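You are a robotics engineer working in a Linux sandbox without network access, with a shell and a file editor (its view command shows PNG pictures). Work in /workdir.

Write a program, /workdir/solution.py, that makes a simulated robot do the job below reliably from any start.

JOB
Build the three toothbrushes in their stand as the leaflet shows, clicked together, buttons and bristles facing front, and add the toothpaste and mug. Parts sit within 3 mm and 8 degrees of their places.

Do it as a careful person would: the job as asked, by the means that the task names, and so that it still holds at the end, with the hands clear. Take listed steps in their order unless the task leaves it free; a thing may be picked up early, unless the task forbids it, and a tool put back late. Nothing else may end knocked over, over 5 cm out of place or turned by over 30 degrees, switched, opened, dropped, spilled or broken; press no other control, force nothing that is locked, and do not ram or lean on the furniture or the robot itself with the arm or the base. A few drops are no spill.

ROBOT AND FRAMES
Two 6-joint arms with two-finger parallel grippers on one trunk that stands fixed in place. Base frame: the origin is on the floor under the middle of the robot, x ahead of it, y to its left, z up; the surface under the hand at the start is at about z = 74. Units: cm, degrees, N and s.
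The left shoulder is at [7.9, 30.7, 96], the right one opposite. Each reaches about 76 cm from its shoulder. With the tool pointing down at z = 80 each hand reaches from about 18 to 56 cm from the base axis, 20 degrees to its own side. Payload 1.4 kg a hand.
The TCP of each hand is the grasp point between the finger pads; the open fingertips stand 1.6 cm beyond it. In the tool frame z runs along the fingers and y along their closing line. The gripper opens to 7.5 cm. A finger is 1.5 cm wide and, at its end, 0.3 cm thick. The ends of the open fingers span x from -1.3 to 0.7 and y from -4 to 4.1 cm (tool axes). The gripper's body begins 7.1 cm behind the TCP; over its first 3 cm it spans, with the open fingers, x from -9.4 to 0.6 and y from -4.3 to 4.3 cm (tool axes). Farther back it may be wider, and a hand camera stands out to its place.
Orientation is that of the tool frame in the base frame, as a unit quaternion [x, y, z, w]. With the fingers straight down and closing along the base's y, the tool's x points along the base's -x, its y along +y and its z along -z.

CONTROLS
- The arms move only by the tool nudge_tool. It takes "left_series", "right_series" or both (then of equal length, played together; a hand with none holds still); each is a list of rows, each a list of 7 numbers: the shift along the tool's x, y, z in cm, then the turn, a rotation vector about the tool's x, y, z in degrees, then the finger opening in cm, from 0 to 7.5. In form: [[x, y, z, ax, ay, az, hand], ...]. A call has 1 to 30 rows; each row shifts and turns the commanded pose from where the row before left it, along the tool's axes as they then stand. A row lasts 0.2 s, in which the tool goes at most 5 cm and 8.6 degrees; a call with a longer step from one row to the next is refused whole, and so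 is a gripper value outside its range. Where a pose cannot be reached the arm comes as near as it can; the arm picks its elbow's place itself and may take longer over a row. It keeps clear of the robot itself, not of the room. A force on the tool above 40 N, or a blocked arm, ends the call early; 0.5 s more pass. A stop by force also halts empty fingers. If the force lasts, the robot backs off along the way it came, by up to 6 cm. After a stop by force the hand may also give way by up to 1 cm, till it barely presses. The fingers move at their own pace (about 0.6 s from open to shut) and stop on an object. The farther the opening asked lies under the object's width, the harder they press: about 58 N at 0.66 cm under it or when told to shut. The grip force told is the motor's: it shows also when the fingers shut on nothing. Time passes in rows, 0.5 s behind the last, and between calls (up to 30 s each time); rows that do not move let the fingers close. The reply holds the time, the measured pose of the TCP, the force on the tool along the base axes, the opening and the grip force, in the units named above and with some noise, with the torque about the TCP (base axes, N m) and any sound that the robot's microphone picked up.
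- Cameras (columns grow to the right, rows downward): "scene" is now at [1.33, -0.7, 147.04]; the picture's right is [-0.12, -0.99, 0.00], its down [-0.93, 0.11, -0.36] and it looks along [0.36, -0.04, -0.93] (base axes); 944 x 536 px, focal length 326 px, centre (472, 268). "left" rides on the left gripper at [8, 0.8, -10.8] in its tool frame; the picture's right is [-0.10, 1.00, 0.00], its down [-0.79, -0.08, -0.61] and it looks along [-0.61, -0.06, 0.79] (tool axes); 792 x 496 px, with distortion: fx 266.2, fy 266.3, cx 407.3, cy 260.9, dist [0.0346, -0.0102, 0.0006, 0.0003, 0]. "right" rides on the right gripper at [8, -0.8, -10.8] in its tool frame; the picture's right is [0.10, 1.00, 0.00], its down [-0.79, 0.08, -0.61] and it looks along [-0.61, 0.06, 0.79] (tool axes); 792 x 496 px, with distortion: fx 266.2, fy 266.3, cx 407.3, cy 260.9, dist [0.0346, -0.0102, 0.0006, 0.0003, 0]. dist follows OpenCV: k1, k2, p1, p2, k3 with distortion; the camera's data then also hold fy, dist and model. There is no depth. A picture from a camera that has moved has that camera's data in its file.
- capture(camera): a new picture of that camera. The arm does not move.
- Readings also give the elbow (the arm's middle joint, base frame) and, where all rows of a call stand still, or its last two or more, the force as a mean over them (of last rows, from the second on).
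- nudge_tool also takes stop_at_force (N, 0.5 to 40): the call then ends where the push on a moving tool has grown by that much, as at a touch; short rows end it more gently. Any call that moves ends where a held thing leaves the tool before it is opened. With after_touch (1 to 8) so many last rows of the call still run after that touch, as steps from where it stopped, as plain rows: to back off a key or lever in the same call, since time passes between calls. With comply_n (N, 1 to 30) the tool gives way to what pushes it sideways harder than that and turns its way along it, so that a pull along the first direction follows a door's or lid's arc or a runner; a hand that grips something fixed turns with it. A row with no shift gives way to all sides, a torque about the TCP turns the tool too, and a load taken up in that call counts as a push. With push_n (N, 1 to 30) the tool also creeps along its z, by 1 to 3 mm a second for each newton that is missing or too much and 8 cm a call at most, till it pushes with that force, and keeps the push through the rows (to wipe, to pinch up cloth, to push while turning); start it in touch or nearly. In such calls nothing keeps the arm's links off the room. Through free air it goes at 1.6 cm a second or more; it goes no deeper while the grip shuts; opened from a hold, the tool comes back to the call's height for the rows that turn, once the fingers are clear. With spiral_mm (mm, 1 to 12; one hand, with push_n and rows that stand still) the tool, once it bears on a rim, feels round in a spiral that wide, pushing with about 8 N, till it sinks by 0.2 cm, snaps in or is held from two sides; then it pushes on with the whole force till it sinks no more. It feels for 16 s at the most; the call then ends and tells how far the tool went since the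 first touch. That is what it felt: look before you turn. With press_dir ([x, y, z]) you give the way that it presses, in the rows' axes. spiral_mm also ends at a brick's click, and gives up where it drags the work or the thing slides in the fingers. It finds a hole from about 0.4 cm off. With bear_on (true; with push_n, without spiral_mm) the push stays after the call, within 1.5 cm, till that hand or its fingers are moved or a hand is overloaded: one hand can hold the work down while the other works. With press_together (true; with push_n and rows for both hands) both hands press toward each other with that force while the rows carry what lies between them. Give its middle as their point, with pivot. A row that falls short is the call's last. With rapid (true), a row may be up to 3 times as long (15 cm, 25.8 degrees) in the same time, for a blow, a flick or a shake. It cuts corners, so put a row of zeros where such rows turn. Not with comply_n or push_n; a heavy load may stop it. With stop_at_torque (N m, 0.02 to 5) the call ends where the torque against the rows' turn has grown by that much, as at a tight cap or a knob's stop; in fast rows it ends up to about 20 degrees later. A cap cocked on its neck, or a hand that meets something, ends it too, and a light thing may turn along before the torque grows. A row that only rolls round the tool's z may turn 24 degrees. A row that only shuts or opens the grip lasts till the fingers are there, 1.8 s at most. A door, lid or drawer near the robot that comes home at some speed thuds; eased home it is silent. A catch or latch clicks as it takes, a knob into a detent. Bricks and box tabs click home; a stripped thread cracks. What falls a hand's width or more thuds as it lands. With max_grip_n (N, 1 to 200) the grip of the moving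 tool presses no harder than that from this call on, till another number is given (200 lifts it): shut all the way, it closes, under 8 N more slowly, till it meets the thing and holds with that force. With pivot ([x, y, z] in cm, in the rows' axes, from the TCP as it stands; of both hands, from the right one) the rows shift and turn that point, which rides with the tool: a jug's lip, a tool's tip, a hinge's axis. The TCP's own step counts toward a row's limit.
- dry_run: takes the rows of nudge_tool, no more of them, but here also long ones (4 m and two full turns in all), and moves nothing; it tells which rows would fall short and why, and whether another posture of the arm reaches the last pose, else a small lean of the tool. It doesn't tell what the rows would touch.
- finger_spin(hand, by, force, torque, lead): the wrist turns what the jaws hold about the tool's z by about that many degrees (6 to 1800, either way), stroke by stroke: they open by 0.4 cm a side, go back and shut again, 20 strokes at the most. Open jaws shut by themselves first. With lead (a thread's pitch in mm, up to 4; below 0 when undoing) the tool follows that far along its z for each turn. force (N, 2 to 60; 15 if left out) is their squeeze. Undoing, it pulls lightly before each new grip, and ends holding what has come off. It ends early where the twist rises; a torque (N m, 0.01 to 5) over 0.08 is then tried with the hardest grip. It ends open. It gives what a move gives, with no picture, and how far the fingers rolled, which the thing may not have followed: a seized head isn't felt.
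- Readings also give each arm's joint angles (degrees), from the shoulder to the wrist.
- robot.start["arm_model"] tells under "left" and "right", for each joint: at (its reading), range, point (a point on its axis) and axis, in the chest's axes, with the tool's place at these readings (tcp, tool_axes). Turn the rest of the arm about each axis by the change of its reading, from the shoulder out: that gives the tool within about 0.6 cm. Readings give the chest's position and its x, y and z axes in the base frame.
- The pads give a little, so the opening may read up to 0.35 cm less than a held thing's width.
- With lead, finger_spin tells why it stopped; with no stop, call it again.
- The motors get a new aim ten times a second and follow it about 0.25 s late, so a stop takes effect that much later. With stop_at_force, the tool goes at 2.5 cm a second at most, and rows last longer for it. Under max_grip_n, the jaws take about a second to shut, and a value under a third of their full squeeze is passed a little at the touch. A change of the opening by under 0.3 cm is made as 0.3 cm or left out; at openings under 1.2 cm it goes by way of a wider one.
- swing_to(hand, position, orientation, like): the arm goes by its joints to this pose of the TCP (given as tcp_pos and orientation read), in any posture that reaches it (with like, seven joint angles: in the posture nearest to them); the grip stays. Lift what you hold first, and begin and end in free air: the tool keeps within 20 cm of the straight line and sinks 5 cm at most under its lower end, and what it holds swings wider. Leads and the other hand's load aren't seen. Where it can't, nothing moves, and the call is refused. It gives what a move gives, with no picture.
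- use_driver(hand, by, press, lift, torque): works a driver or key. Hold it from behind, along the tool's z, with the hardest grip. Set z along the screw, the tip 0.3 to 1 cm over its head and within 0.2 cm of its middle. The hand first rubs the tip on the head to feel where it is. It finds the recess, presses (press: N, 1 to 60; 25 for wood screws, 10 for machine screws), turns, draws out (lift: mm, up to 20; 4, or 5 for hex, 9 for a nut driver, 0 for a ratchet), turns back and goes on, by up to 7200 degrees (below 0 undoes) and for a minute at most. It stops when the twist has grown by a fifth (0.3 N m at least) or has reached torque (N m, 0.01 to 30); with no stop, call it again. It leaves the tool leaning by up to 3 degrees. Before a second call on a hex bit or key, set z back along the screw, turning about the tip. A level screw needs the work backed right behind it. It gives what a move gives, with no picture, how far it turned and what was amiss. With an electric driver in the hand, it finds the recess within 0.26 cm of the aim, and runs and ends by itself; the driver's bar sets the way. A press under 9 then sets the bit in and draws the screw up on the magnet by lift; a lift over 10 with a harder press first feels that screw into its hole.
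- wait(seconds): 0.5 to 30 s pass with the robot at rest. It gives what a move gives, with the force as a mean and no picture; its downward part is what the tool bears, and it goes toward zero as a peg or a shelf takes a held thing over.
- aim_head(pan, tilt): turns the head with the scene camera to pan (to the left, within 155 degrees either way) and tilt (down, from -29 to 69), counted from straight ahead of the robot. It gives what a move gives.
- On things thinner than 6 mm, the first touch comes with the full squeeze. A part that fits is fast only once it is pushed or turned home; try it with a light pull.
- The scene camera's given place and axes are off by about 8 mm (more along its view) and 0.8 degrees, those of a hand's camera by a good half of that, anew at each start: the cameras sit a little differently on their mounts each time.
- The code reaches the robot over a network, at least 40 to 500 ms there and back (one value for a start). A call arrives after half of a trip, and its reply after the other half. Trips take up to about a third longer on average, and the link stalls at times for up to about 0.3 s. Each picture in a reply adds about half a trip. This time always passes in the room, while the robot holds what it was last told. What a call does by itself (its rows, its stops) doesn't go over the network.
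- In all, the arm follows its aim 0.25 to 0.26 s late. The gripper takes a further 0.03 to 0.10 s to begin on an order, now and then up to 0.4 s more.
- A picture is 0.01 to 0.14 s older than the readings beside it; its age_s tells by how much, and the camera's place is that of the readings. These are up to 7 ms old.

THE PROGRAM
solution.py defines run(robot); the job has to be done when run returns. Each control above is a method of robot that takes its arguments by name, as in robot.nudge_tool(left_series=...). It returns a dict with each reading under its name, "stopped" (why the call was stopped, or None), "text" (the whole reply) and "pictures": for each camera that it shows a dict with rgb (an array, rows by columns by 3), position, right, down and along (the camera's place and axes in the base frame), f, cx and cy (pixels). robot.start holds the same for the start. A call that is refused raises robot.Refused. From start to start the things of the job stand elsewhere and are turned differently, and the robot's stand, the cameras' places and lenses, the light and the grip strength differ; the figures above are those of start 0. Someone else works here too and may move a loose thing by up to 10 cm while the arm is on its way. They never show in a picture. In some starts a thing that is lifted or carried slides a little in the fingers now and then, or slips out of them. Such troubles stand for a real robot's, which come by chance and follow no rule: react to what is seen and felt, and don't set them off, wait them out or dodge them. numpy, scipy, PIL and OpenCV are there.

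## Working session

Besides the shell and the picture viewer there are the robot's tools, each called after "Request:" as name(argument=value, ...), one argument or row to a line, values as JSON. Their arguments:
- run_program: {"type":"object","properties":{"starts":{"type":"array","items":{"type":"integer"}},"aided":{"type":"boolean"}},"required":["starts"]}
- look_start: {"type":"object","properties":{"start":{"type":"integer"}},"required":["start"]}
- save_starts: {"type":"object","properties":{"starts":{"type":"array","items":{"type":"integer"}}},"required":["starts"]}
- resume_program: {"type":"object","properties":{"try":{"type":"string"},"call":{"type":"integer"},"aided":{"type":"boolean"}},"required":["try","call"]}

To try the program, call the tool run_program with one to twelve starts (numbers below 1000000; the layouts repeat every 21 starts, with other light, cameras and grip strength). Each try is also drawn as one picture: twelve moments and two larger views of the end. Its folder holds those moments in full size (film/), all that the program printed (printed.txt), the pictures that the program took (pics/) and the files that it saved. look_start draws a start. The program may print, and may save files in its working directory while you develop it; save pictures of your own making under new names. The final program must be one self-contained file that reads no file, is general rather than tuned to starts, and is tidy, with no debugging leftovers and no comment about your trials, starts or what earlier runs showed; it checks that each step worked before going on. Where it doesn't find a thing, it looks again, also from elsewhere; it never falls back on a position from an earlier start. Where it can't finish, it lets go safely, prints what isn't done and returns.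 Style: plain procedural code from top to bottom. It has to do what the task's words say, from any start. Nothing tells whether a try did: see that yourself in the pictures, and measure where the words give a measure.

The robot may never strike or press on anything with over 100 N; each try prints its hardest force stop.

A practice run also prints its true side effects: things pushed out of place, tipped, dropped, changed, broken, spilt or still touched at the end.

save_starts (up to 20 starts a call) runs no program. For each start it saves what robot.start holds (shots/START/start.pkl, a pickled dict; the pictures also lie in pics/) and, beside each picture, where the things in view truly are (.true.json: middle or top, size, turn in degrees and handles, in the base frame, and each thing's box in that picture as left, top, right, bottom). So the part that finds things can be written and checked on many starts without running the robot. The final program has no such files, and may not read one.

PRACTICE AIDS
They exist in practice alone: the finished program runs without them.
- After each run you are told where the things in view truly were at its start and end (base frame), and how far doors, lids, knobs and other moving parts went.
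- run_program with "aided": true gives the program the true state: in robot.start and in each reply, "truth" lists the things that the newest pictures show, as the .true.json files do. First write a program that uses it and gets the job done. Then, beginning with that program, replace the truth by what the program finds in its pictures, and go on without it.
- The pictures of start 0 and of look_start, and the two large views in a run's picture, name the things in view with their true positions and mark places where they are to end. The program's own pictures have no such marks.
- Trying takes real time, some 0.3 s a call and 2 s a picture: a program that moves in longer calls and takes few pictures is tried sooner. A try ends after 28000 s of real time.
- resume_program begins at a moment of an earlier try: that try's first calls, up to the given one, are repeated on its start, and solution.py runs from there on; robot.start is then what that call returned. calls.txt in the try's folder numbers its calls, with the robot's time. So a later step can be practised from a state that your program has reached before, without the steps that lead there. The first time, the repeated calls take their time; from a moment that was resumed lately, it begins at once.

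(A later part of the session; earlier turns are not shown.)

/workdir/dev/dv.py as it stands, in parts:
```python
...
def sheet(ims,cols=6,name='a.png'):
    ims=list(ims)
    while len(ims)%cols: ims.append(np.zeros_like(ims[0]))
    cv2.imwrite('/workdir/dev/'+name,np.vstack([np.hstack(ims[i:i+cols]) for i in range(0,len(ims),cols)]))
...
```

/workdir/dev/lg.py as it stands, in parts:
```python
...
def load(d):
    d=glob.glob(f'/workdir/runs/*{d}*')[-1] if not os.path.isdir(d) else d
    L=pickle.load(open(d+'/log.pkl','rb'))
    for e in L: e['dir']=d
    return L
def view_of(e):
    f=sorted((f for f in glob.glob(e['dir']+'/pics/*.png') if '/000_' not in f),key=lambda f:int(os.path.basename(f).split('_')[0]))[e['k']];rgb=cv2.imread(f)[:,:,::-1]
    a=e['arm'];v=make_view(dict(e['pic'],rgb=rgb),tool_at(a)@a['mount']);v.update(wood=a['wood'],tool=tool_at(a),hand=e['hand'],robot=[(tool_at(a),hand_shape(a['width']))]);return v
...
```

Request:
run_program(
  starts=[75,77,78,81,82,83,84,85,86,87],
  aided=true,
)

```text
start 75: the program ran to its end; ended at 1153 s after 448 calls; force stops 0; side effects: none; picture: runs/029_start75/film.png
truly, at the start (base frame, cm): toothbrush stand middle [47.7, 8.9, 75.4], turned -97.0 degrees; battery sleeve middle [58.7, 43.7, 76.4], turned -39.0 degrees; toothbrush battery middle [41.6, 50.4, 76.5], turned 102.0 degrees; battery sleeve middle [44.8, 43.0, 76.4], turned -60.0 degrees; toothbrush battery middle [32.9, 5.6, 76.5], turned 139.0 degrees; battery sleeve middle [27.5, 38.4, 76.4], turned 113.0 degrees; toothbrush battery middle [34.6, 0.7, 76.5], turned -17.0 degrees; toothpaste tube middle [37.7, 33.9, 80.3], turned 32.0 degrees; tooth mug middle [46.1, 34.4, 78.2], turned -111.0 degrees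; motor unit middle [50.2, -19.8, 80.0], turned -70.0 degrees; brush head middle [45.7, -28.4, 78.5], turned -70.0 degrees; motor unit middle [52.5, -25.9, 80.0], turned -70.0 degrees; brush head middle [41.2, -16.2, 78.5], turned -70.0 degrees; motor unit middle [47.9, -13.7, 80.0], turned -70.0 degrees; brush head middle [43.5, -22.3, 78.5], turned -70.0 degrees; cell block middle [31.0, 22.0, 74.9], turned -90.0 degrees
truly, at the end (base frame, cm): toothbrush stand middle [47.7, 8.9, 75.4], turned -97.0 degrees; battery sleeve middle [49.8, 22.2, 77.2], turned -52.0 degrees; battery sleeve middle [49.0, 16.0, 77.2], turned -83.0 degrees; battery sleeve middle [48.2, 9.7, 77.2], turned 38.0 degrees; toothpaste tube middle [47.4, 3.4, 81.1], turned 79.0 degrees; tooth mug middle [46.1, -3.6, 79.0], turned -178.0 degrees; motor unit middle [49.8, 22.2, 84.0], turned -97.0 degrees; brush head middle [49.6, 22.2, 91.1], turned -97.0 degrees; motor unit middle [49.0, 16.0, 84.0], turned -100.0 degrees; brush head middle [48.8, 16.0, 91.1], turned -97.0 degrees; motor unit middle [48.2, 9.7, 84.0], turned -96.0 degrees; brush head middle [48.0, 9.7, 91.1], turned -97.0 degrees; cell block middle [31.0, 22.0, 74.9], turned -90.0 degrees
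All parts are in place.

start 77: the program ran to its end; ended at 1106 s after 417 calls; force stops 0; side effects: none; picture: runs/029_start77/film.png
truly, at the start (base frame, cm): toothbrush stand middle [47.7, 11.2, 75.4], turned -65.0 degrees; battery sleeve middle [42.8, 43.3, 76.4], turned 23.0 degrees; toothbrush battery middle [31.7, 12.9, 76.5], turned -90.0 degrees; battery sleeve middle [67.0, 35.3, 76.4], turned 154.0 degrees; toothbrush battery middle [43.6, 38.9, 76.5], turned -19.0 degrees; battery sleeve middle [36.6, 44.3, 76.4], turned 41.0 degrees; toothbrush battery middle [26.7, -6.3, 76.5], turned 126.0 degrees; toothpaste tube middle [51.4, 49.6, 80.3], turned 166.0 degrees; tooth mug middle [52.9, 39.3, 78.2], turned 72.0 degrees; motor unit middle [56.3, -18.5, 80.0], turned -76.0 degrees; brush head middle [50.9, -26.5, 78.5], turned -76.0 degrees; motor unit middle [57.9, -24.8, 80.0], turned -76.0 degrees; brush head middle [47.8, -13.9, 78.5], turned -76.0 degrees; motor unit middle [54.8, -12.2, 80.0], turned -76.0 degrees; brush head middle [49.4, -20.2, 78.5], turned -76.0 degrees; cell block middle [31.0, 27.0, 74.9], turned -90.0 degrees
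truly, at the end (base frame, cm): toothbrush stand middle [47.7, 11.2, 75.4], turned -65.0 degrees; battery sleeve middle [42.4, 23.5, 77.2], turned -49.0 degrees; battery sleeve middle [45.1, 17.9, 77.2], turned 101.0 degrees; battery sleeve middle [47.7, 12.1, 77.2], turned -20.0 degrees; toothpaste tube middle [50.4, 6.4, 81.1], turned 114.0 degrees; tooth mug middle [53.0, -0.3, 79.0], turned 22.0 degrees; motor unit middle [42.4, 23.5, 84.0], turned -66.0 degrees; brush head middle [42.2, 23.5, 91.1], turned -65.0 degrees; motor unit middle [45.1, 17.9, 84.0], turned -68.0 degrees; brush head middle [44.9, 17.8, 91.1], turned -65.0 degrees; motor unit middle [47.7, 12.1, 84.0], turned -66.0 degrees; brush head middle [47.5, 12.0, 91.1], turned -66.0 degrees; cell block middle [31.0, 27.0, 74.9], turned -90.0 degrees
All parts are in place.

start 78: the program ran to its end; ended at 1105 s after 430 calls; force stops 0; side effects: none; picture: runs/029_start78/film.png
truly, at the start (base frame, cm): toothbrush stand middle [46.0, 10.0, 75.4], turned -90.0 degrees; battery sleeve middle [63.0, 56.5, 76.4], turned 64.0 degrees; toothbrush battery middle [37.2, 13.1, 76.5], turned 67.0 degrees; battery sleeve middle [47.9, 43.9, 76.4], turned 179.0 degrees; toothbrush battery middle [34.6, 8.2, 76.5], turned -13.0 degrees; battery sleeve middle [37.7, 49.5, 76.4], turned 9.0 degrees; toothbrush battery middle [37.0, 3.4, 76.5], turned 151.0 degrees; toothpaste tube middle [49.4, 35.2, 80.3], turned 153.0 degrees; tooth mug middle [54.4, 22.3, 78.2], turned -1.0 degrees; motor unit middle [51.3, -19.4, 80.0], turned -65.0 degrees; brush head middle [47.6, -28.3, 78.5], turned -65.0 degrees; motor unit middle [54.1, -25.2, 80.0], turned -65.0 degrees;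 brush head middle [42.0, -16.6, 78.5], turned -65.0 degrees; motor unit middle [48.5, -13.5, 80.0], turned -65.0 degrees; brush head middle [44.8, -22.5, 78.5], turned -65.0 degrees; cell block middle [31.0, 22.0, 74.9], turned -90.0 degrees
truly, at the end (base frame, cm): toothbrush stand middle [46.0, 10.0, 75.4], turned -90.0 degrees; battery sleeve middle [46.4, 23.5, 77.2], turned 15.0 degrees; battery sleeve middle [46.4, 17.2, 77.2], turned 136.0 degrees; battery sleeve middle [46.3, 10.9, 77.2], turned -45.0 degrees; toothpaste tube middle [46.5, 4.6, 81.1], turned 90.0 degrees; tooth mug middle [46.0, -2.5, 79.0], turned -22.0 degrees; motor unit middle [46.4, 23.5, 84.0], turned -91.0 degrees; brush head middle [46.2, 23.5, 91.1], turned -91.0 degrees; motor unit middle [46.4, 17.2, 84.0], turned -93.0 degrees; brush head middle [46.2, 17.2, 91.1], turned -89.0 degrees; motor unit middle [46.3, 10.8, 84.0], turned -91.0 degrees; brush head middle [46.1, 10.8, 91.1], turned -90.0 degrees; cell block middle [31.0, 22.0, 74.9], turned -90.0 degrees
All parts are in place.

start 81: the program ran to its end; ended at 964 s after 370 calls; force stops 0; side effects: none; picture: runs/029_start81/film.png
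truly, at the start (base frame, cm): toothbrush stand middle [42.6, -1.2, 75.4], turned -100.0 degrees; battery sleeve middle [39.9, 20.2, 76.4], turned 33.0 degrees; toothbrush battery middle [27.6, 32.6, 76.5], turned -130.0 degrees; battery sleeve middle [57.5, 21.4, 76.4], turned 29.0 degrees; toothbrush battery middle [57.5, 11.5, 76.5], turned -78.0 degrees; battery sleeve middle [67.9, 31.0, 76.4], turned -120.0 degrees; toothbrush battery middle [27.0, 1.4, 76.5], turned 3.0 degrees; toothpaste tube middle [56.2, -0.2, 80.3], turned -107.0 degrees; tooth mug middle [40.0, 27.1, 78.2], turned -89.0 degrees; motor unit middle [45.9, -30.0, 80.0], turned -53.0 degrees; brush head middle [44.0, -39.5, 78.5], turned -53.0 degrees; motor unit middle [49.8, -35.2, 80.0], turned -53.0 degrees; brush head middle [36.2, -29.1, 78.5], turned -53.0 degrees; motor unit middle [42.0, -24.8, 80.0], turned -53.0 degrees; brush head middle [40.1, -34.3, 78.5], turned -53.0 degrees; peg board middle [43.1, -32.1, 75.3], turned -53.0 degrees
truly, at the end (base frame, cm): toothbrush stand middle [42.6, -1.2, 75.4], turned -100.0 degrees; battery sleeve middle [45.4, 12.0, 77.2], turned 64.0 degrees; toothbrush battery middle [44.2, 5.8, 77.7], turned 160.0 degrees; battery sleeve middle [44.2, 5.8, 77.2], turned 4.0 degrees; toothbrush battery middle [43.2, -0.3, 77.7], turned -101.0 degrees; battery sleeve middle [43.2, -0.4, 77.2], turned -175.0 degrees; toothbrush battery middle [45.4, 12.0, 77.7], turned 35.0 degrees; toothpaste tube middle [42.0, -6.6, 81.1], turned -100.0 degrees; tooth mug middle [40.4, -13.6, 79.0], turned -85.0 degrees; motor unit middle [45.4, 12.0, 84.0], turned -102.0 degrees; brush head middle [45.2, 12.0, 91.1], turned -100.0 degrees; motor unit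 middle [44.2, 5.8, 84.0], turned -102.0 degrees; brush head middle [44.0, 5.9, 91.1], turned -101.0 degrees; motor unit middle [43.2, -0.4, 84.0], turned -101.0 degrees; brush head middle [43.0, -0.3, 91.1], turned -101.0 degrees; peg board middle [42.9, -32.1, 75.3], turned -53.0 degrees
All parts are in place.

start 82: the program ran to its end; ended at 838 s after 357 calls; force stops 0; side effects: none; picture: runs/029_start82/film.png
truly, at the start (base frame, cm): toothbrush stand middle [45.0, -4.4, 75.4], turned -86.0 degrees; battery sleeve middle [62.4, 32.9, 76.4], turned -27.0 degrees; toothbrush battery middle [26.0, 19.3, 76.5], turned 133.0 degrees; battery sleeve middle [58.4, 21.2, 76.4], turned 178.0 degrees; toothbrush battery middle [28.8, -5.1, 76.5], turned 72.0 degrees; battery sleeve middle [53.8, 0.3, 76.4], turned 140.0 degrees; toothbrush battery middle [23.2, 7.0, 76.5], turned 157.0 degrees; toothpaste tube middle [35.0, 25.9, 80.3], turned 83.0 degrees; tooth mug middle [48.4, 29.2, 78.2], turned -157.0 degrees; motor unit middle [53.3, -33.1, 80.0], turned -59.0 degrees; brush head middle [50.5, -42.3, 78.5], turned -59.0 degrees; motor unit middle [56.6, -38.6, 80.0], turned -59.0 degrees; brush head middle [43.8, -31.2, 78.5], turned -59.0 degrees; motor unit middle [50.0, -27.5, 80.0], turned -59.0 degrees; brush head middle [47.1, -36.8, 78.5], turned -59.0 degrees; cell block middle [31.0, 12.0, 74.9], turned -90.0 degrees
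truly, at the end (base frame, cm): toothbrush stand middle [45.0, -4.4, 75.4], turned -86.0 degrees; battery sleeve middle [44.5, 9.1, 77.2], turned -42.0 degrees; battery sleeve middle [45.0, 2.8, 77.2], turned 139.0 degrees; battery sleeve middle [45.4, -3.4, 77.2], turned 139.0 degrees; toothpaste tube middle [45.8, -9.8, 81.1], turned 95.0 degrees; tooth mug middle [45.9, -16.9, 79.0], turned -146.0 degrees; motor unit middle [44.5, 9.1, 84.0], turned -87.0 degrees; brush head middle [44.3, 9.1, 91.1], turned -87.0 degrees; motor unit middle [45.0, 2.8, 84.0], turned -87.0 degrees; brush head middle [44.8, 2.8, 91.1], turned -86.0 degrees; motor unit middle [45.4, -3.4, 84.0], turned -86.0 degrees; brush head middle [45.2, -3.5, 91.1], turned -85.0 degrees; peg board middle [50.0, -34.8, 75.3], turned -59.0 degrees
All parts are in place.

start 83: the program ran to its end; ended at 818 s after 343 calls; force stops 0; side effects: none; picture: runs/029_start83/film.png
truly, at the start (base frame, cm): toothbrush stand middle [49.9, -6.4, 75.4], turned -94.0 degrees; battery sleeve middle [66.0, 10.4, 76.4], turned 70.0 degrees; toothbrush battery middle [30.0, 0.4, 76.5], turned -66.0 degrees; battery sleeve middle [75.7, 28.2, 76.4], turned -4.0 degrees; toothbrush battery middle [40.1, -13.7, 76.5], turned -87.0 degrees; battery sleeve middle [46.5, 36.6, 76.4], turned 22.0 degrees; toothbrush battery middle [31.2, -21.5, 76.5], turned 33.0 degrees; toothpaste tube middle [62.9, 4.6, 80.3], turned 2.0 degrees; tooth mug middle [52.3, 19.1, 78.2], turned -167.0 degrees; motor unit middle [53.1, -38.3, 80.0], turned -113.0 degrees; brush head middle [44.0, -41.4, 78.5], turned -113.0 degrees; motor unit middle [50.6, -44.3, 80.0], turned -113.0 degrees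; brush head middle [49.1, -29.5, 78.5], turned -113.0 degrees; motor unit middle [55.7, -32.3, 80.0], turned -113.0 degrees; brush head middle [46.5, -35.5, 78.5], turned -113.0 degrees; peg board middle [49.9, -36.9, 75.3], turned -113.0 degrees
truly, at the end (base frame, cm): toothbrush stand middle [49.9, -6.4, 75.4], turned -93.0 degrees; battery sleeve middle [51.0, 7.0, 77.2], turned 101.0 degrees; battery sleeve middle [50.6, 0.7, 77.2], turned -49.0 degrees; battery sleeve middle [50.3, -5.5, 77.2], turned -18.0 degrees; toothpaste tube middle [62.9, 4.6, 80.3], turned 2.0 degrees; tooth mug middle [49.0, -18.9, 79.0], turned 159.0 degrees; motor unit middle [51.0, 7.0, 84.0], turned -95.0 degrees; brush head middle [50.8, 7.0, 91.1], turned -94.0 degrees; motor unit middle [50.6, 0.7, 84.0], turned -94.0 degrees; brush head middle [50.4, 0.7, 91.1], turned -93.0 degrees; motor unit middle [50.3, -5.5, 84.0], turned -95.0 degrees; brush head middle [50.1, -5.5, 91.1], turned -95.0 degrees; peg board middle [49.5, -36.9, 75.3], turned -113.0 degrees
Not in place: tube

start 84: the program ran to its end; ended at 1101 s after 455 calls; force stops 0; side effects: none; picture: runs/029_start84/film.png
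truly, at the start (base frame, cm): toothbrush stand middle [44.7, -14.9, 75.4], turned -151.0 degrees; battery sleeve middle [54.1, 36.6, 76.4], turned 113.0 degrees; toothbrush battery middle [58.0, 9.4, 76.5], turned 178.0 degrees; battery sleeve middle [47.0, 29.5, 76.4], turned 59.0 degrees; toothbrush battery middle [61.4, 14.2, 76.5], turned -67.0 degrees; battery sleeve middle [46.4, 5.1, 76.4], turned -149.0 degrees; toothbrush battery middle [43.2, 10.4, 76.5], turned 29.0 degrees; toothpaste tube middle [45.3, 41.0, 80.3], turned 30.0 degrees; tooth mug middle [54.7, 3.1, 78.2], turned -157.0 degrees; motor unit middle [49.9, -43.6, 80.0], turned -101.0 degrees; brush head middle [41.6, -48.7, 78.5], turned -101.0 degrees; motor unit middle [48.7, -50.0, 80.0], turned -101.0 degrees; brush head middle [44.1, -35.9, 78.5], turned -101.0 degrees; motor unit middle [51.1, -37.2, 80.0], turned -101.0 degrees; brush head middle [42.9, -42.3, 78.5], turned -101.0 degrees; peg board middle [46.5, -43.0, 75.3], turned -101.0 degrees
truly, at the end (base frame, cm): toothbrush stand middle [44.7, -14.9, 75.4], turned -151.0 degrees; battery sleeve middle [56.8, -8.8, 77.2], turned 43.0 degrees; battery sleeve middle [51.3, -11.8, 77.2], turned 14.0 degrees; battery sleeve middle [45.7, -14.8, 77.2], turned 170.0 degrees; toothpaste tube middle [40.1, -17.9, 81.1], turned 25.0 degrees; tooth mug middle [33.7, -21.0, 79.0], turned 168.0 degrees; motor unit middle [56.8, -8.8, 84.0], turned -155.0 degrees; brush head middle [56.7, -8.6, 91.1], turned -151.0 degrees; motor unit middle [51.3, -11.8, 84.0], turned -152.0 degrees; brush head middle [51.2, -11.6, 91.1], turned -150.0 degrees; motor unit middle [45.7, -14.8, 84.0], turned -152.0 degrees; brush head middle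 [45.6, -14.6, 91.1], turned -151.0 degrees; peg board middle [46.3, -42.9, 75.3], turned -101.0 degrees
All parts are in place.

start 85: the program ran to its end; ended at 1243 s after 449 calls; force stops 0; side effects: none; picture: runs/029_start85/film.png
truly, at the start (base frame, cm): toothbrush stand middle [47.0, 0.7, 75.4], turned -103.0 degrees; battery sleeve middle [36.1, 22.1, 76.4], turned -6.0 degrees; toothbrush battery middle [34.2, 1.4, 76.5], turned -105.0 degrees; battery sleeve middle [33.5, 38.8, 76.4], turned 37.0 degrees; toothbrush battery middle [51.6, 26.9, 76.5], turned -78.0 degrees; battery sleeve middle [49.7, 52.5, 76.4], turned -126.0 degrees; toothbrush battery middle [54.0, 21.3, 76.5], turned 13.0 degrees; toothpaste tube middle [57.8, 28.4, 80.3], turned -147.0 degrees; tooth mug middle [56.6, 36.2, 78.2], turned 174.0 degrees; motor unit middle [44.5, -30.3, 80.0], turned -87.0 degrees; brush head middle [37.7, -37.2, 78.5], turned -87.0 degrees; motor unit middle [44.9, -36.8, 80.0], turned -87.0 degrees; brush head middle [37.0, -24.2, 78.5], turned -87.0 degrees; motor unit middle [44.2, -23.8, 80.0], turned -87.0 degrees; brush head middle [37.4, -30.7, 78.5], turned -87.0 degrees; peg board middle [41.1, -30.5, 75.3], turned -87.0 degrees
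truly, at the end (base frame, cm): toothbrush stand middle [47.0, 0.7, 75.4], turned -103.0 degrees; battery sleeve middle [50.5, 13.8, 77.2], turned 2.0 degrees; battery sleeve middle [49.0, 7.7, 77.2], turned -11.0 degrees; battery sleeve middle [47.5, 1.5, 77.2], turned -176.0 degrees; toothpaste tube middle [46.1, -4.6, 81.1], turned -103.0 degrees; tooth mug middle [44.0, -11.4, 79.0], turned 176.0 degrees; motor unit middle [50.5, 13.8, 84.0], turned -105.0 degrees; brush head middle [50.3, 13.8, 91.1], turned -103.0 degrees; motor unit middle [49.0, 7.7, 84.0], turned -104.0 degrees; brush head middle [48.8, 7.7, 91.1], turned -105.0 degrees; motor unit middle [47.5, 1.5, 84.0], turned -105.0 degrees; brush head middle [47.4, 1.6, 91.1], turned -104.0 degrees; peg board middle [40.7, -30.5, 75.3], turned -87.0 degrees
All parts are in place.

start 86: the program ran to its end; ended at 1009 s after 440 calls; force stops 0; side effects: none; picture: runs/029_start86/film.png
truly, at the start (base frame, cm): toothbrush stand middle [66.7, -3.9, 75.4], turned -102.0 degrees; battery sleeve middle [41.2, -0.6, 76.4], turned 58.0 degrees; toothbrush battery middle [54.6, -1.7, 76.5], turned 159.0 degrees; battery sleeve middle [50.0, 28.1, 76.4], turned -124.0 degrees; toothbrush battery middle [47.8, 22.1, 76.5], turned 39.0 degrees; battery sleeve middle [46.6, 4.8, 76.4], turned 142.0 degrees; toothbrush battery middle [53.3, 7.2, 76.5], turned -148.0 degrees; toothpaste tube middle [38.7, 35.7, 80.3], turned -140.0 degrees; tooth mug middle [59.6, 20.5, 78.2], turned -93.0 degrees; motor unit middle [49.7, -21.8, 80.0], turned -108.0 degrees; brush head middle [40.9, -25.8, 78.5], turned -108.0 degrees; motor unit middle [47.7, -28.0, 80.0], turned -108.0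 degrees; brush head middle [44.9, -13.4, 78.5], turned -108.0 degrees; motor unit middle [51.8, -15.7, 80.0], turned -108.0 degrees; brush head middle [42.9, -19.6, 78.5], turned -108.0 degrees; cell block middle [41.0, 12.0, 74.9], turned -90.0 degrees
truly, at the end (base frame, cm): toothbrush stand middle [66.3, -4.0, 75.4], turned -102.0 degrees; battery sleeve middle [69.5, 9.1, 77.2], turned 94.0 degrees; battery sleeve middle [68.2, 2.8, 77.2], turned -177.0 degrees; battery sleeve middle [66.8, -3.2, 77.2], turned 124.0 degrees; toothpaste tube middle [65.6, -9.5, 81.1], turned 78.0 degrees; tooth mug middle [63.8, -16.4, 79.0], turned -119.0 degrees; motor unit middle [69.5, 9.1, 84.0], turned -103.0 degrees; brush head middle [69.3, 9.1, 91.1], turned -101.0 degrees; motor unit middle [68.2, 2.8, 84.0], turned -100.0 degrees; brush head middle [67.9, 2.9, 91.1], turned -102.0 degrees; motor unit middle [66.8, -3.2, 84.0], turned -104.0 degrees; brush head middle [66.6, -3.1, 91.1], turned -102.0 degrees
All parts are in place.

start 87: the program ran to its end; ended at 1063 s after 427 calls; force stops 0; side effects: none; picture: runs/029_start87/film.png
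truly, at the start (base frame, cm): toothbrush stand middle [46.8, -2.4, 75.4], turned -83.0 degrees; battery sleeve middle [61.3, 13.0, 76.4], turned 161.0 degrees; toothbrush battery middle [25.5, 11.6, 76.5], turned -44.0 degrees; battery sleeve middle [49.6, 40.8, 76.4], turned 60.0 degrees; toothbrush battery middle [31.3, 24.9, 76.5], turned 168.0 degrees; battery sleeve middle [56.8, 28.7, 76.4], turned 133.0 degrees; toothbrush battery middle [55.8, 6.1, 76.5], turned 105.0 degrees; toothpaste tube middle [35.7, 43.3, 80.3], turned -147.0 degrees; tooth mug middle [47.3, 25.1, 78.2], turned 7.0 degrees; motor unit middle [47.0, -36.3, 80.0], turned -92.0 degrees; brush head middle [39.6, -42.5, 78.5], turned -92.0 degrees; motor unit middle [46.8, -42.8, 80.0], turned -92.0 degrees; brush head middle [40.1, -29.5, 78.5], turned -92.0 degrees; motor unit middle [47.3, -29.8, 80.0], turned -92.0 degrees; brush head middle [39.8, -36.0, 78.5], turned -92.0 degrees; cell block middle [31.0, 12.0, 74.9], turned -90.0 degrees
truly, at the end (base frame, cm): toothbrush stand middle [46.8, -2.4, 75.4], turned -83.0 degrees; battery sleeve middle [45.6, 11.0, 77.2], turned 141.0 degrees; battery sleeve middle [46.3, 4.8, 77.2], turned 22.0 degrees; battery sleeve middle [47.1, -1.5, 77.2], turned 112.0 degrees; toothpaste tube middle [47.8, -7.8, 81.1], turned -83.0 degrees; tooth mug middle [48.3, -14.9, 79.0], turned -29.0 degrees; motor unit middle [45.6, 11.0, 84.0], turned -83.0 degrees; brush head middle [45.4, 11.0, 91.1], turned -84.0 degrees; motor unit middle [46.3, 4.8, 84.0], turned -85.0 degrees; brush head middle [46.1, 4.7, 91.1], turned -87.0 degrees; motor unit middle [47.1, -1.5, 84.0], turned -85.0 degrees; brush head middle [46.9, -1.5, 91.1], turned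 -84.0 degrees; peg board middle [43.3, -36.3, 75.3], turned -91.0 degrees
All parts are in place.
```

```bash
cd /workdir/dev; cat > n2.sh <<'E'
#!/bin/bash
for d in /workdir/runs/$1*; do echo "--- $(basename $d)"; awk '/^==/{h=$0;next} /TEXT.*snap.\]/{next} /TEXT|GONE|RELOC|FAILED|SEARCH|real|None|DROP|INSP|TURN|STALL|NOT HOME|FOLLOW|Error|ROUTE|CANNOT|ASIDE|PRESS False|broke/{if(h!="")print h; h=""; print}' $d/notes.txt | cut -c1-${2:-140} | head -${3:-25}; done
E
chmod +x n2.sh; ./n2.sh 029 130 14
```

```text
--- 029_start75
  INSPECT 41 mug.y True [44.6  34.13 78.25] tilt 0 to 0 |true [-0.02 -0.03 -0.05] z74.0 t0
== sleeve.o left head 60 pitch 10 cost 0.5   call 84
  NOT HOME 105
  INSPECT 110 sleeve.o True [46.43  9.41 77.2 ] tilt 0 to 0 |true [-0.1  -0.03  0.  ] z74.8 t0
== motor.p right head 35 pitch 50 cost 3.7   call 228
   # 249 TEXT ['heard: snap', 'stopped in row 7 (right hand): the arm was blocked; the commanded pose is now the measured one']
== mug.y left head 30 pitch 20 cost 0.0   call 379
  TURN 403 tube.b doubt 1.6 |true [-0.01  0.14  0.  ] z74.0 t0 y1
== tube.b left head -59 pitch 50 cost 6.1   call 404
real 1219 cpu 75
--- 029_start77
  INSPECT 40 mug.y True [52.83 39.71 78.25] tilt 0 to 0 |true [-0.03  0.02 -0.05] z74.0 t0
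== motor.p right head 29 pitch 44 cost 1.6   call 191
   # 212 TEXT ['heard: snap', 'stopped in row 7 (right hand): the arm was blocked; the commanded pose is now the measured one']
== head.t right head 14 pitch 54 cost 3.3   call 241
   # 259 TEXT ['stopped in row 7 (right hand): the arm was blocked; the commanded pose is now the measured one']
   # 260 TEXT ['heard: snap', 'stopped in row 7 (right hand): the arm was blocked; the commanded pose is now the measured one']
== head.o right head 14 pitch 44 cost 1.6   call 287
   # 306 TEXT ['heard: snap', 'stopped in row 7 (right hand): the arm was blocked; the commanded pose is now the measured one']
== mug.y left head 15 pitch 30 cost 0.3   call 310
  TURN 336 tube.b doubt 1.6 |true [ 0.1  -0.06  0.  ] z74.0 t0 y-0
== tube.b left head 77 pitch 50 cost 6.2   call 337
  seat 0.00 None
  FOLLOW STAND [0. 0. 0. 0. 0. 0.]
  seat 0.00 None
--- 029_start78
== sleeve.o left head 33 pitch 20 cost 0.0   call 81
  NOT HOME 100
  INSPECT 106 sleeve.o True [47.25 11.75 77.2 ] tilt 0 to 0 |true [ 0.05 -0.23  0.  ] z74.8 t0
== head.o right head 26 pitch 44 cost 2.1   call 332
  ROUTE 341 3.5 top 20.7 gaps [0.26 0.26 1.7 ]
  TURN 358 tube.b doubt 1.6 |true [0.06 0.04 0.  ] z74.0 t0 y-0
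== mug.y left head -39 pitch 20 cost 0.1   call 400
real 1170 cpu 79
--- 029_start81
  INSPECT 39 mug.y True [40.39 26.37 78.25] tilt 0 to 0 |true [ 0.18  0.02 -0.05] z74.0 t0
== sleeve.t left head -59 pitch 10 cost 0.7   call 40
  NOT HOME 59
  INSPECT 65 sleeve.t True [45.78 11.43 77.2 ] tilt 0 to 0 |true [ 0.   -0.08  0.  ] z74.8 t0
== head.o right head 37 pitch 30 cost 0.7   call 292
  TURN 318 tube.b doubt 1.8 |true [ 0.05 -0.06 -0.  ] z74.0 t0 y-0
== mug.y right head 60 pitch 50 cost 2.6   call 344
real 1052 cpu 84
--- 029_start82
== motor.t right head 31 pitch 30 cost 1.4   call 164
   # 183 TEXT ['heard: snap', 'stopped in row 7 (right hand): the arm was blocked; the commanded pose is now the measured one']
== head.t right head 31 pitch 37 cost 1.3   call 256
   # 275 TEXT ['heard: snap', 'stopped in row 7 (right hand): the arm was blocked; the commanded pose is now the measured one']
== head.p right head 31 pitch 30 cost 0.5   call 279
  TURN 305 tube.b doubt 1.9 |true [-0.02 -0.05 -0.  ] z74.0 t0 y0
== mug.y right head 53 pitch 62 cost 5.3   call 331
real 933 cpu 65
--- 029_start83
  INSPECT 39 mug.y True [52.78 18.86 78.25] tilt 0 to 0 |true [-0.23  0.02 -0.05] z74.0 t0
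== motor.p right head -9 pitch 30 cost 0.3   call 190
   # 213 TEXT ['heard: snap', 'stopped in row 7 (right hand): the arm was blocked; the commanded pose is now the measured one']
== mug.y left head -15 pitch 50 cost 2.3   call 310
  TURN 335 tube.b doubt 2.2 |true [ 0.04 -0.08 -0.  ] z74.0 t0 y-0
  STALL tube.b 1
  STALL tube.b 2
  STALL tube.b 3
  STALL tube.b 4
real 910 cpu 58
--- 029_start84
== sleeve.o right head 48 pitch 20 cost 0.0   call 78
  NOT HOME 102
  INSPECT 107 sleeve.o True [ 45.27 -15.62  77.2 ] tilt 0 to 0 |true [-0.   -0.14  0.  ] z74.8 t0
== head.t left head -60 pitch 58 cost 4.0   call 264
   # 320 TEXT ['heard: snap', 'stopped in row 8 (left hand): the arm was blocked; the commanded pose is now the measured one']
== mug.y left head -27 pitch 30 cost 0.3   call 404
  TURN 427 tube.b doubt 1.7 |true [0.36 0.25 0.  ] z74.0 t0 y-1
== tube.b left head -60 pitch 50 cost 6.0   call 428
real 1158 cpu 67
--- 029_start85
  INSPECT 39 mug.y True [56.18 36.95 78.25] tilt 0 to 0 |true [ 0.22 -0.09 -0.05] z74.0 t0
== mug.y left head -45 pitch 30 cost 0.6   call 337
  TURN 363 tube.b doubt 1.6 |true [ 0.22 -0.07  0.  ] z74.0 t0 y-1
== tube.b left head -57 pitch 50 cost 5.8   call 364
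  seat 0.00 None
  FOLLOW STAND [-0.  0.  0.  0.  0.  0.]
  seat 0.00 None
  PUT ASIDE
  STALL tube.b 1
== tube.b right head 15 pitch 30 cost 1.5   call 422
real 1310 cpu 73
--- 029_start86
  INSPECT 39 mug.y True [60.24 20.67 78.25] tilt 0 to 0 |true [ 0.09 -0.01 -0.05] z74.0 t0
== sleeve.p left head 8 pitch 50 cost 2.6   call 40
  NOT HOME 59
  INSPECT 69 sleeve.p True [68.93  3.36 77.2 ] tilt 0 to 0 |true [ 0.21 -0.14  0.  ] z74.8 t0
== motor.t left head -33 pitch 54 cost 3.3   call 179
   # 205 TEXT ['heard: snap', 'stopped in row 8 (left hand): the arm was blocked; the commanded pose is now the measured one']
== motor.p right head 42 pitch 62 cost 5.4   call 209
   # 229 TEXT ['stopped in row 8 (right hand): the arm was blocked; the commanded pose is now the measured one']
   # 230 TEXT ['heard: snap', 'stopped in row 6 (right hand): the arm was blocked; the commanded pose is now the measured one']
== head.o left head -18 pitch 62 cost 4.9   call 259
   # 281 TEXT ['heard: snap', 'stopped in row 8 (left hand): the arm was blocked; the commanded pose is now the measured one']
   # 282 TEXT ["left hand out of reach, approached as far as the arm can: row 1 (row 1: the arm can't take that pose from this pos
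== head.t left head -17 pitch 54 cost 3.5   call 285
  ROUTE 294 3.5 top 20.8 gaps [0.02 0.02 1.7 ]
--- 029_start87
== motor.t right head 58 pitch 30 cost 2.8   call 168
   # 189 TEXT ['heard: snap', 'stopped in row 7 (right hand): the arm was blocked; the commanded pose is now the measured one']
== head.o right head -1 pitch 30 cost 0.3   call 286
   # 306 TEXT ['heard: snap', 'stopped in row 8 (right hand): the arm was blocked; the commanded pose is now the measured one']
== mug.y left head -4 pitch 37 cost 0.7   call 310
  TURN 337 tube.b doubt 2.6 |true [ 0.32  0.31 -0.  ] z74.0 t0 y1
== tube.b left head -58 pitch 44 cost 7.8   call 338
  seat 0.00 None
  FOLLOW STAND [0. 0. 0. 0. 0. 0.]
  seat 0.00 None
  PUT ASIDE
  ROUTE 391 3.5 top 20.1 gaps [0.23 0.23 1.08]
  STALL tube.b 1
== tube.b right head 45 pitch 30 cost 1.6   call 399
```

```bash
cd /workdir/dev; grep -A22 "^== tube.b left" ../runs/029_start85/notes.txt | cut -c1-150 | head -34; cat > t68.py <<'E'
from lg import *
ims=[]
for r,pick in (('029_start85',lambda e:e['where']=='line_up' and e['load'][0]=='tube'),('029_start84',lambda e:e['where']=='line_up' and e['load'][0]=='tube'),('029_start87',lambda e:e['where']=='line_up' and e['load'][0]=='tube')):
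    for e in [e for e in load(r) if pick(e)][:2]:
        im=np.ascontiguousarray(view_of(e)['rgb'][:,:,::-1].astype(np.uint8));im=cv2.resize(im,None,fx=.6,fy=.6,interpolation=cv2.INTER_AREA);cv2.putText(im,f"{r[-2:]} {e['n']}",(3,13),0,.45,(255,255,0),1);ims.append(im)
sheet(ims,3)
E
python3 t68.py
```

```text
== tube.b left head -57 pitch 50 cost 5.8   call 364
  see 366 True 0.92 0.92 0.92 [ 0.17 -0.01  0.    0.98] |true [ 0.08 -0.07 -0.  ] z74.0 t0 y-2
  see 368 True 0.93 0.93 0.93 [-0.03 -0.04  0.02 -0.05] |true [ 0.13 -0.05 -0.03] z74.0 t0 y-2
  grip 369 4.22 13.5
  load 371 w 4.18 0.93 foot [ 0.07 -0.06 -0.06] rot [-0.23 -0.27 -0.1 ] |true [ 0.14 -0.07  0.04] z75.9 t2 y-2
  route 372 3.5 top 19.4 gaps [1.04 1.04 1.18]
  load 376 w 4.18 0.87 0.68 0.85 0.42 0.41 0.85 0.71 0.38 0.65 0.49 0.54 foot [ 0.05 -0.01 -0.05] rot [-0.02 -0.07  0.14] |true [-0.27  0.04  0.03] z7
  seat 1.00 base [0.16 0.02] foot [ 0.05 -0.05  1.95]
  load 378 w 4.18 0.88 0.64 0.85 0.70 0.43 0.87 0.62 0.34 0.46 0.37 0.55 foot [ 0.01  0.   -0.01] rot [0.02 0.09 0.14] |true [-0.23  0.12  0.08] z77.8
  seat 1.00 base [ 0.13 -0.05] foot [0.11 0.16 0.9 ]
  SINK 380 1.5 aim [ 0.05  0.01 -0.18] from [ 0.12 -0.09  0.94] end [ 0.02 -0.18 -0.18] 
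  SINK 381 1.5 aim [ 0.05  0.01 -0.48] from [ 0.02 -0.18 -0.18] end [ 0.14 -0.24 -0.19] 
  SINK 383 1.5 aim [-0.12  0.01 -0.18] from [-0.13  0.05  0.86] end [-0.25 -0.05 -0.23] 
  SINK 384 1.5 aim [-0.12  0.01 -0.53] from [-0.25 -0.05 -0.23] end [ 0.01 -0.2  -0.27] 
  SINK 386 1.5 aim [ 0.22  0.01 -0.18] from [ 0.16 -0.09  0.99] end [ 0.1  -0.15 -0.29] 
  SINK 387 1.5 aim [ 0.22  0.01 -0.59] from [ 0.1  -0.15 -0.29] end [ 0.46 -0.17 -0.33] 
  SINK 389 1.5 aim [-0.    0.16 -0.18] from [0.06 0.25 0.89] end [-0.1   0.17 -0.3 ] 
  SINK 390 1.5 aim [-0.    0.16 -0.6 ] from [-0.1   0.17 -0.3 ] end [ 0.2  -0.04 -0.28] 
  SINK 392 1.5 aim [-0.   -0.14 -0.18] from [ 0.11 -0.19  1.01] end [ 0.04 -0.08 -0.32] 
  SINK 393 1.5 aim [-0.   -0.14 -0.62] from [ 0.04 -0.08 -0.32] end [ 0.37 -0.32 -0.31] 
  load 395 w 4.16 0.39 0.79 0.78 0.77 0.90 0.93 0.71 0.96 0.36 0.47 0.34 foot [-2.5   0.02  0.14] rot [ 0.14 13.62 -0.  ] |true [-0.31  0.08  0.19] z7
  seat 1.00 base [0.11 0.05] foot [ 0.39 -2.23  1.98]
  load 397 w 4.16 0.87 0.88 0.70 0.35 0.44 0.86 0.85 0.32 0.74 0.26 0.38 foot [ 0.11 -0.    0.07] rot [ 0.01 -0.34 -0.23] |true [-0.39  0.01  0.01] z7
```

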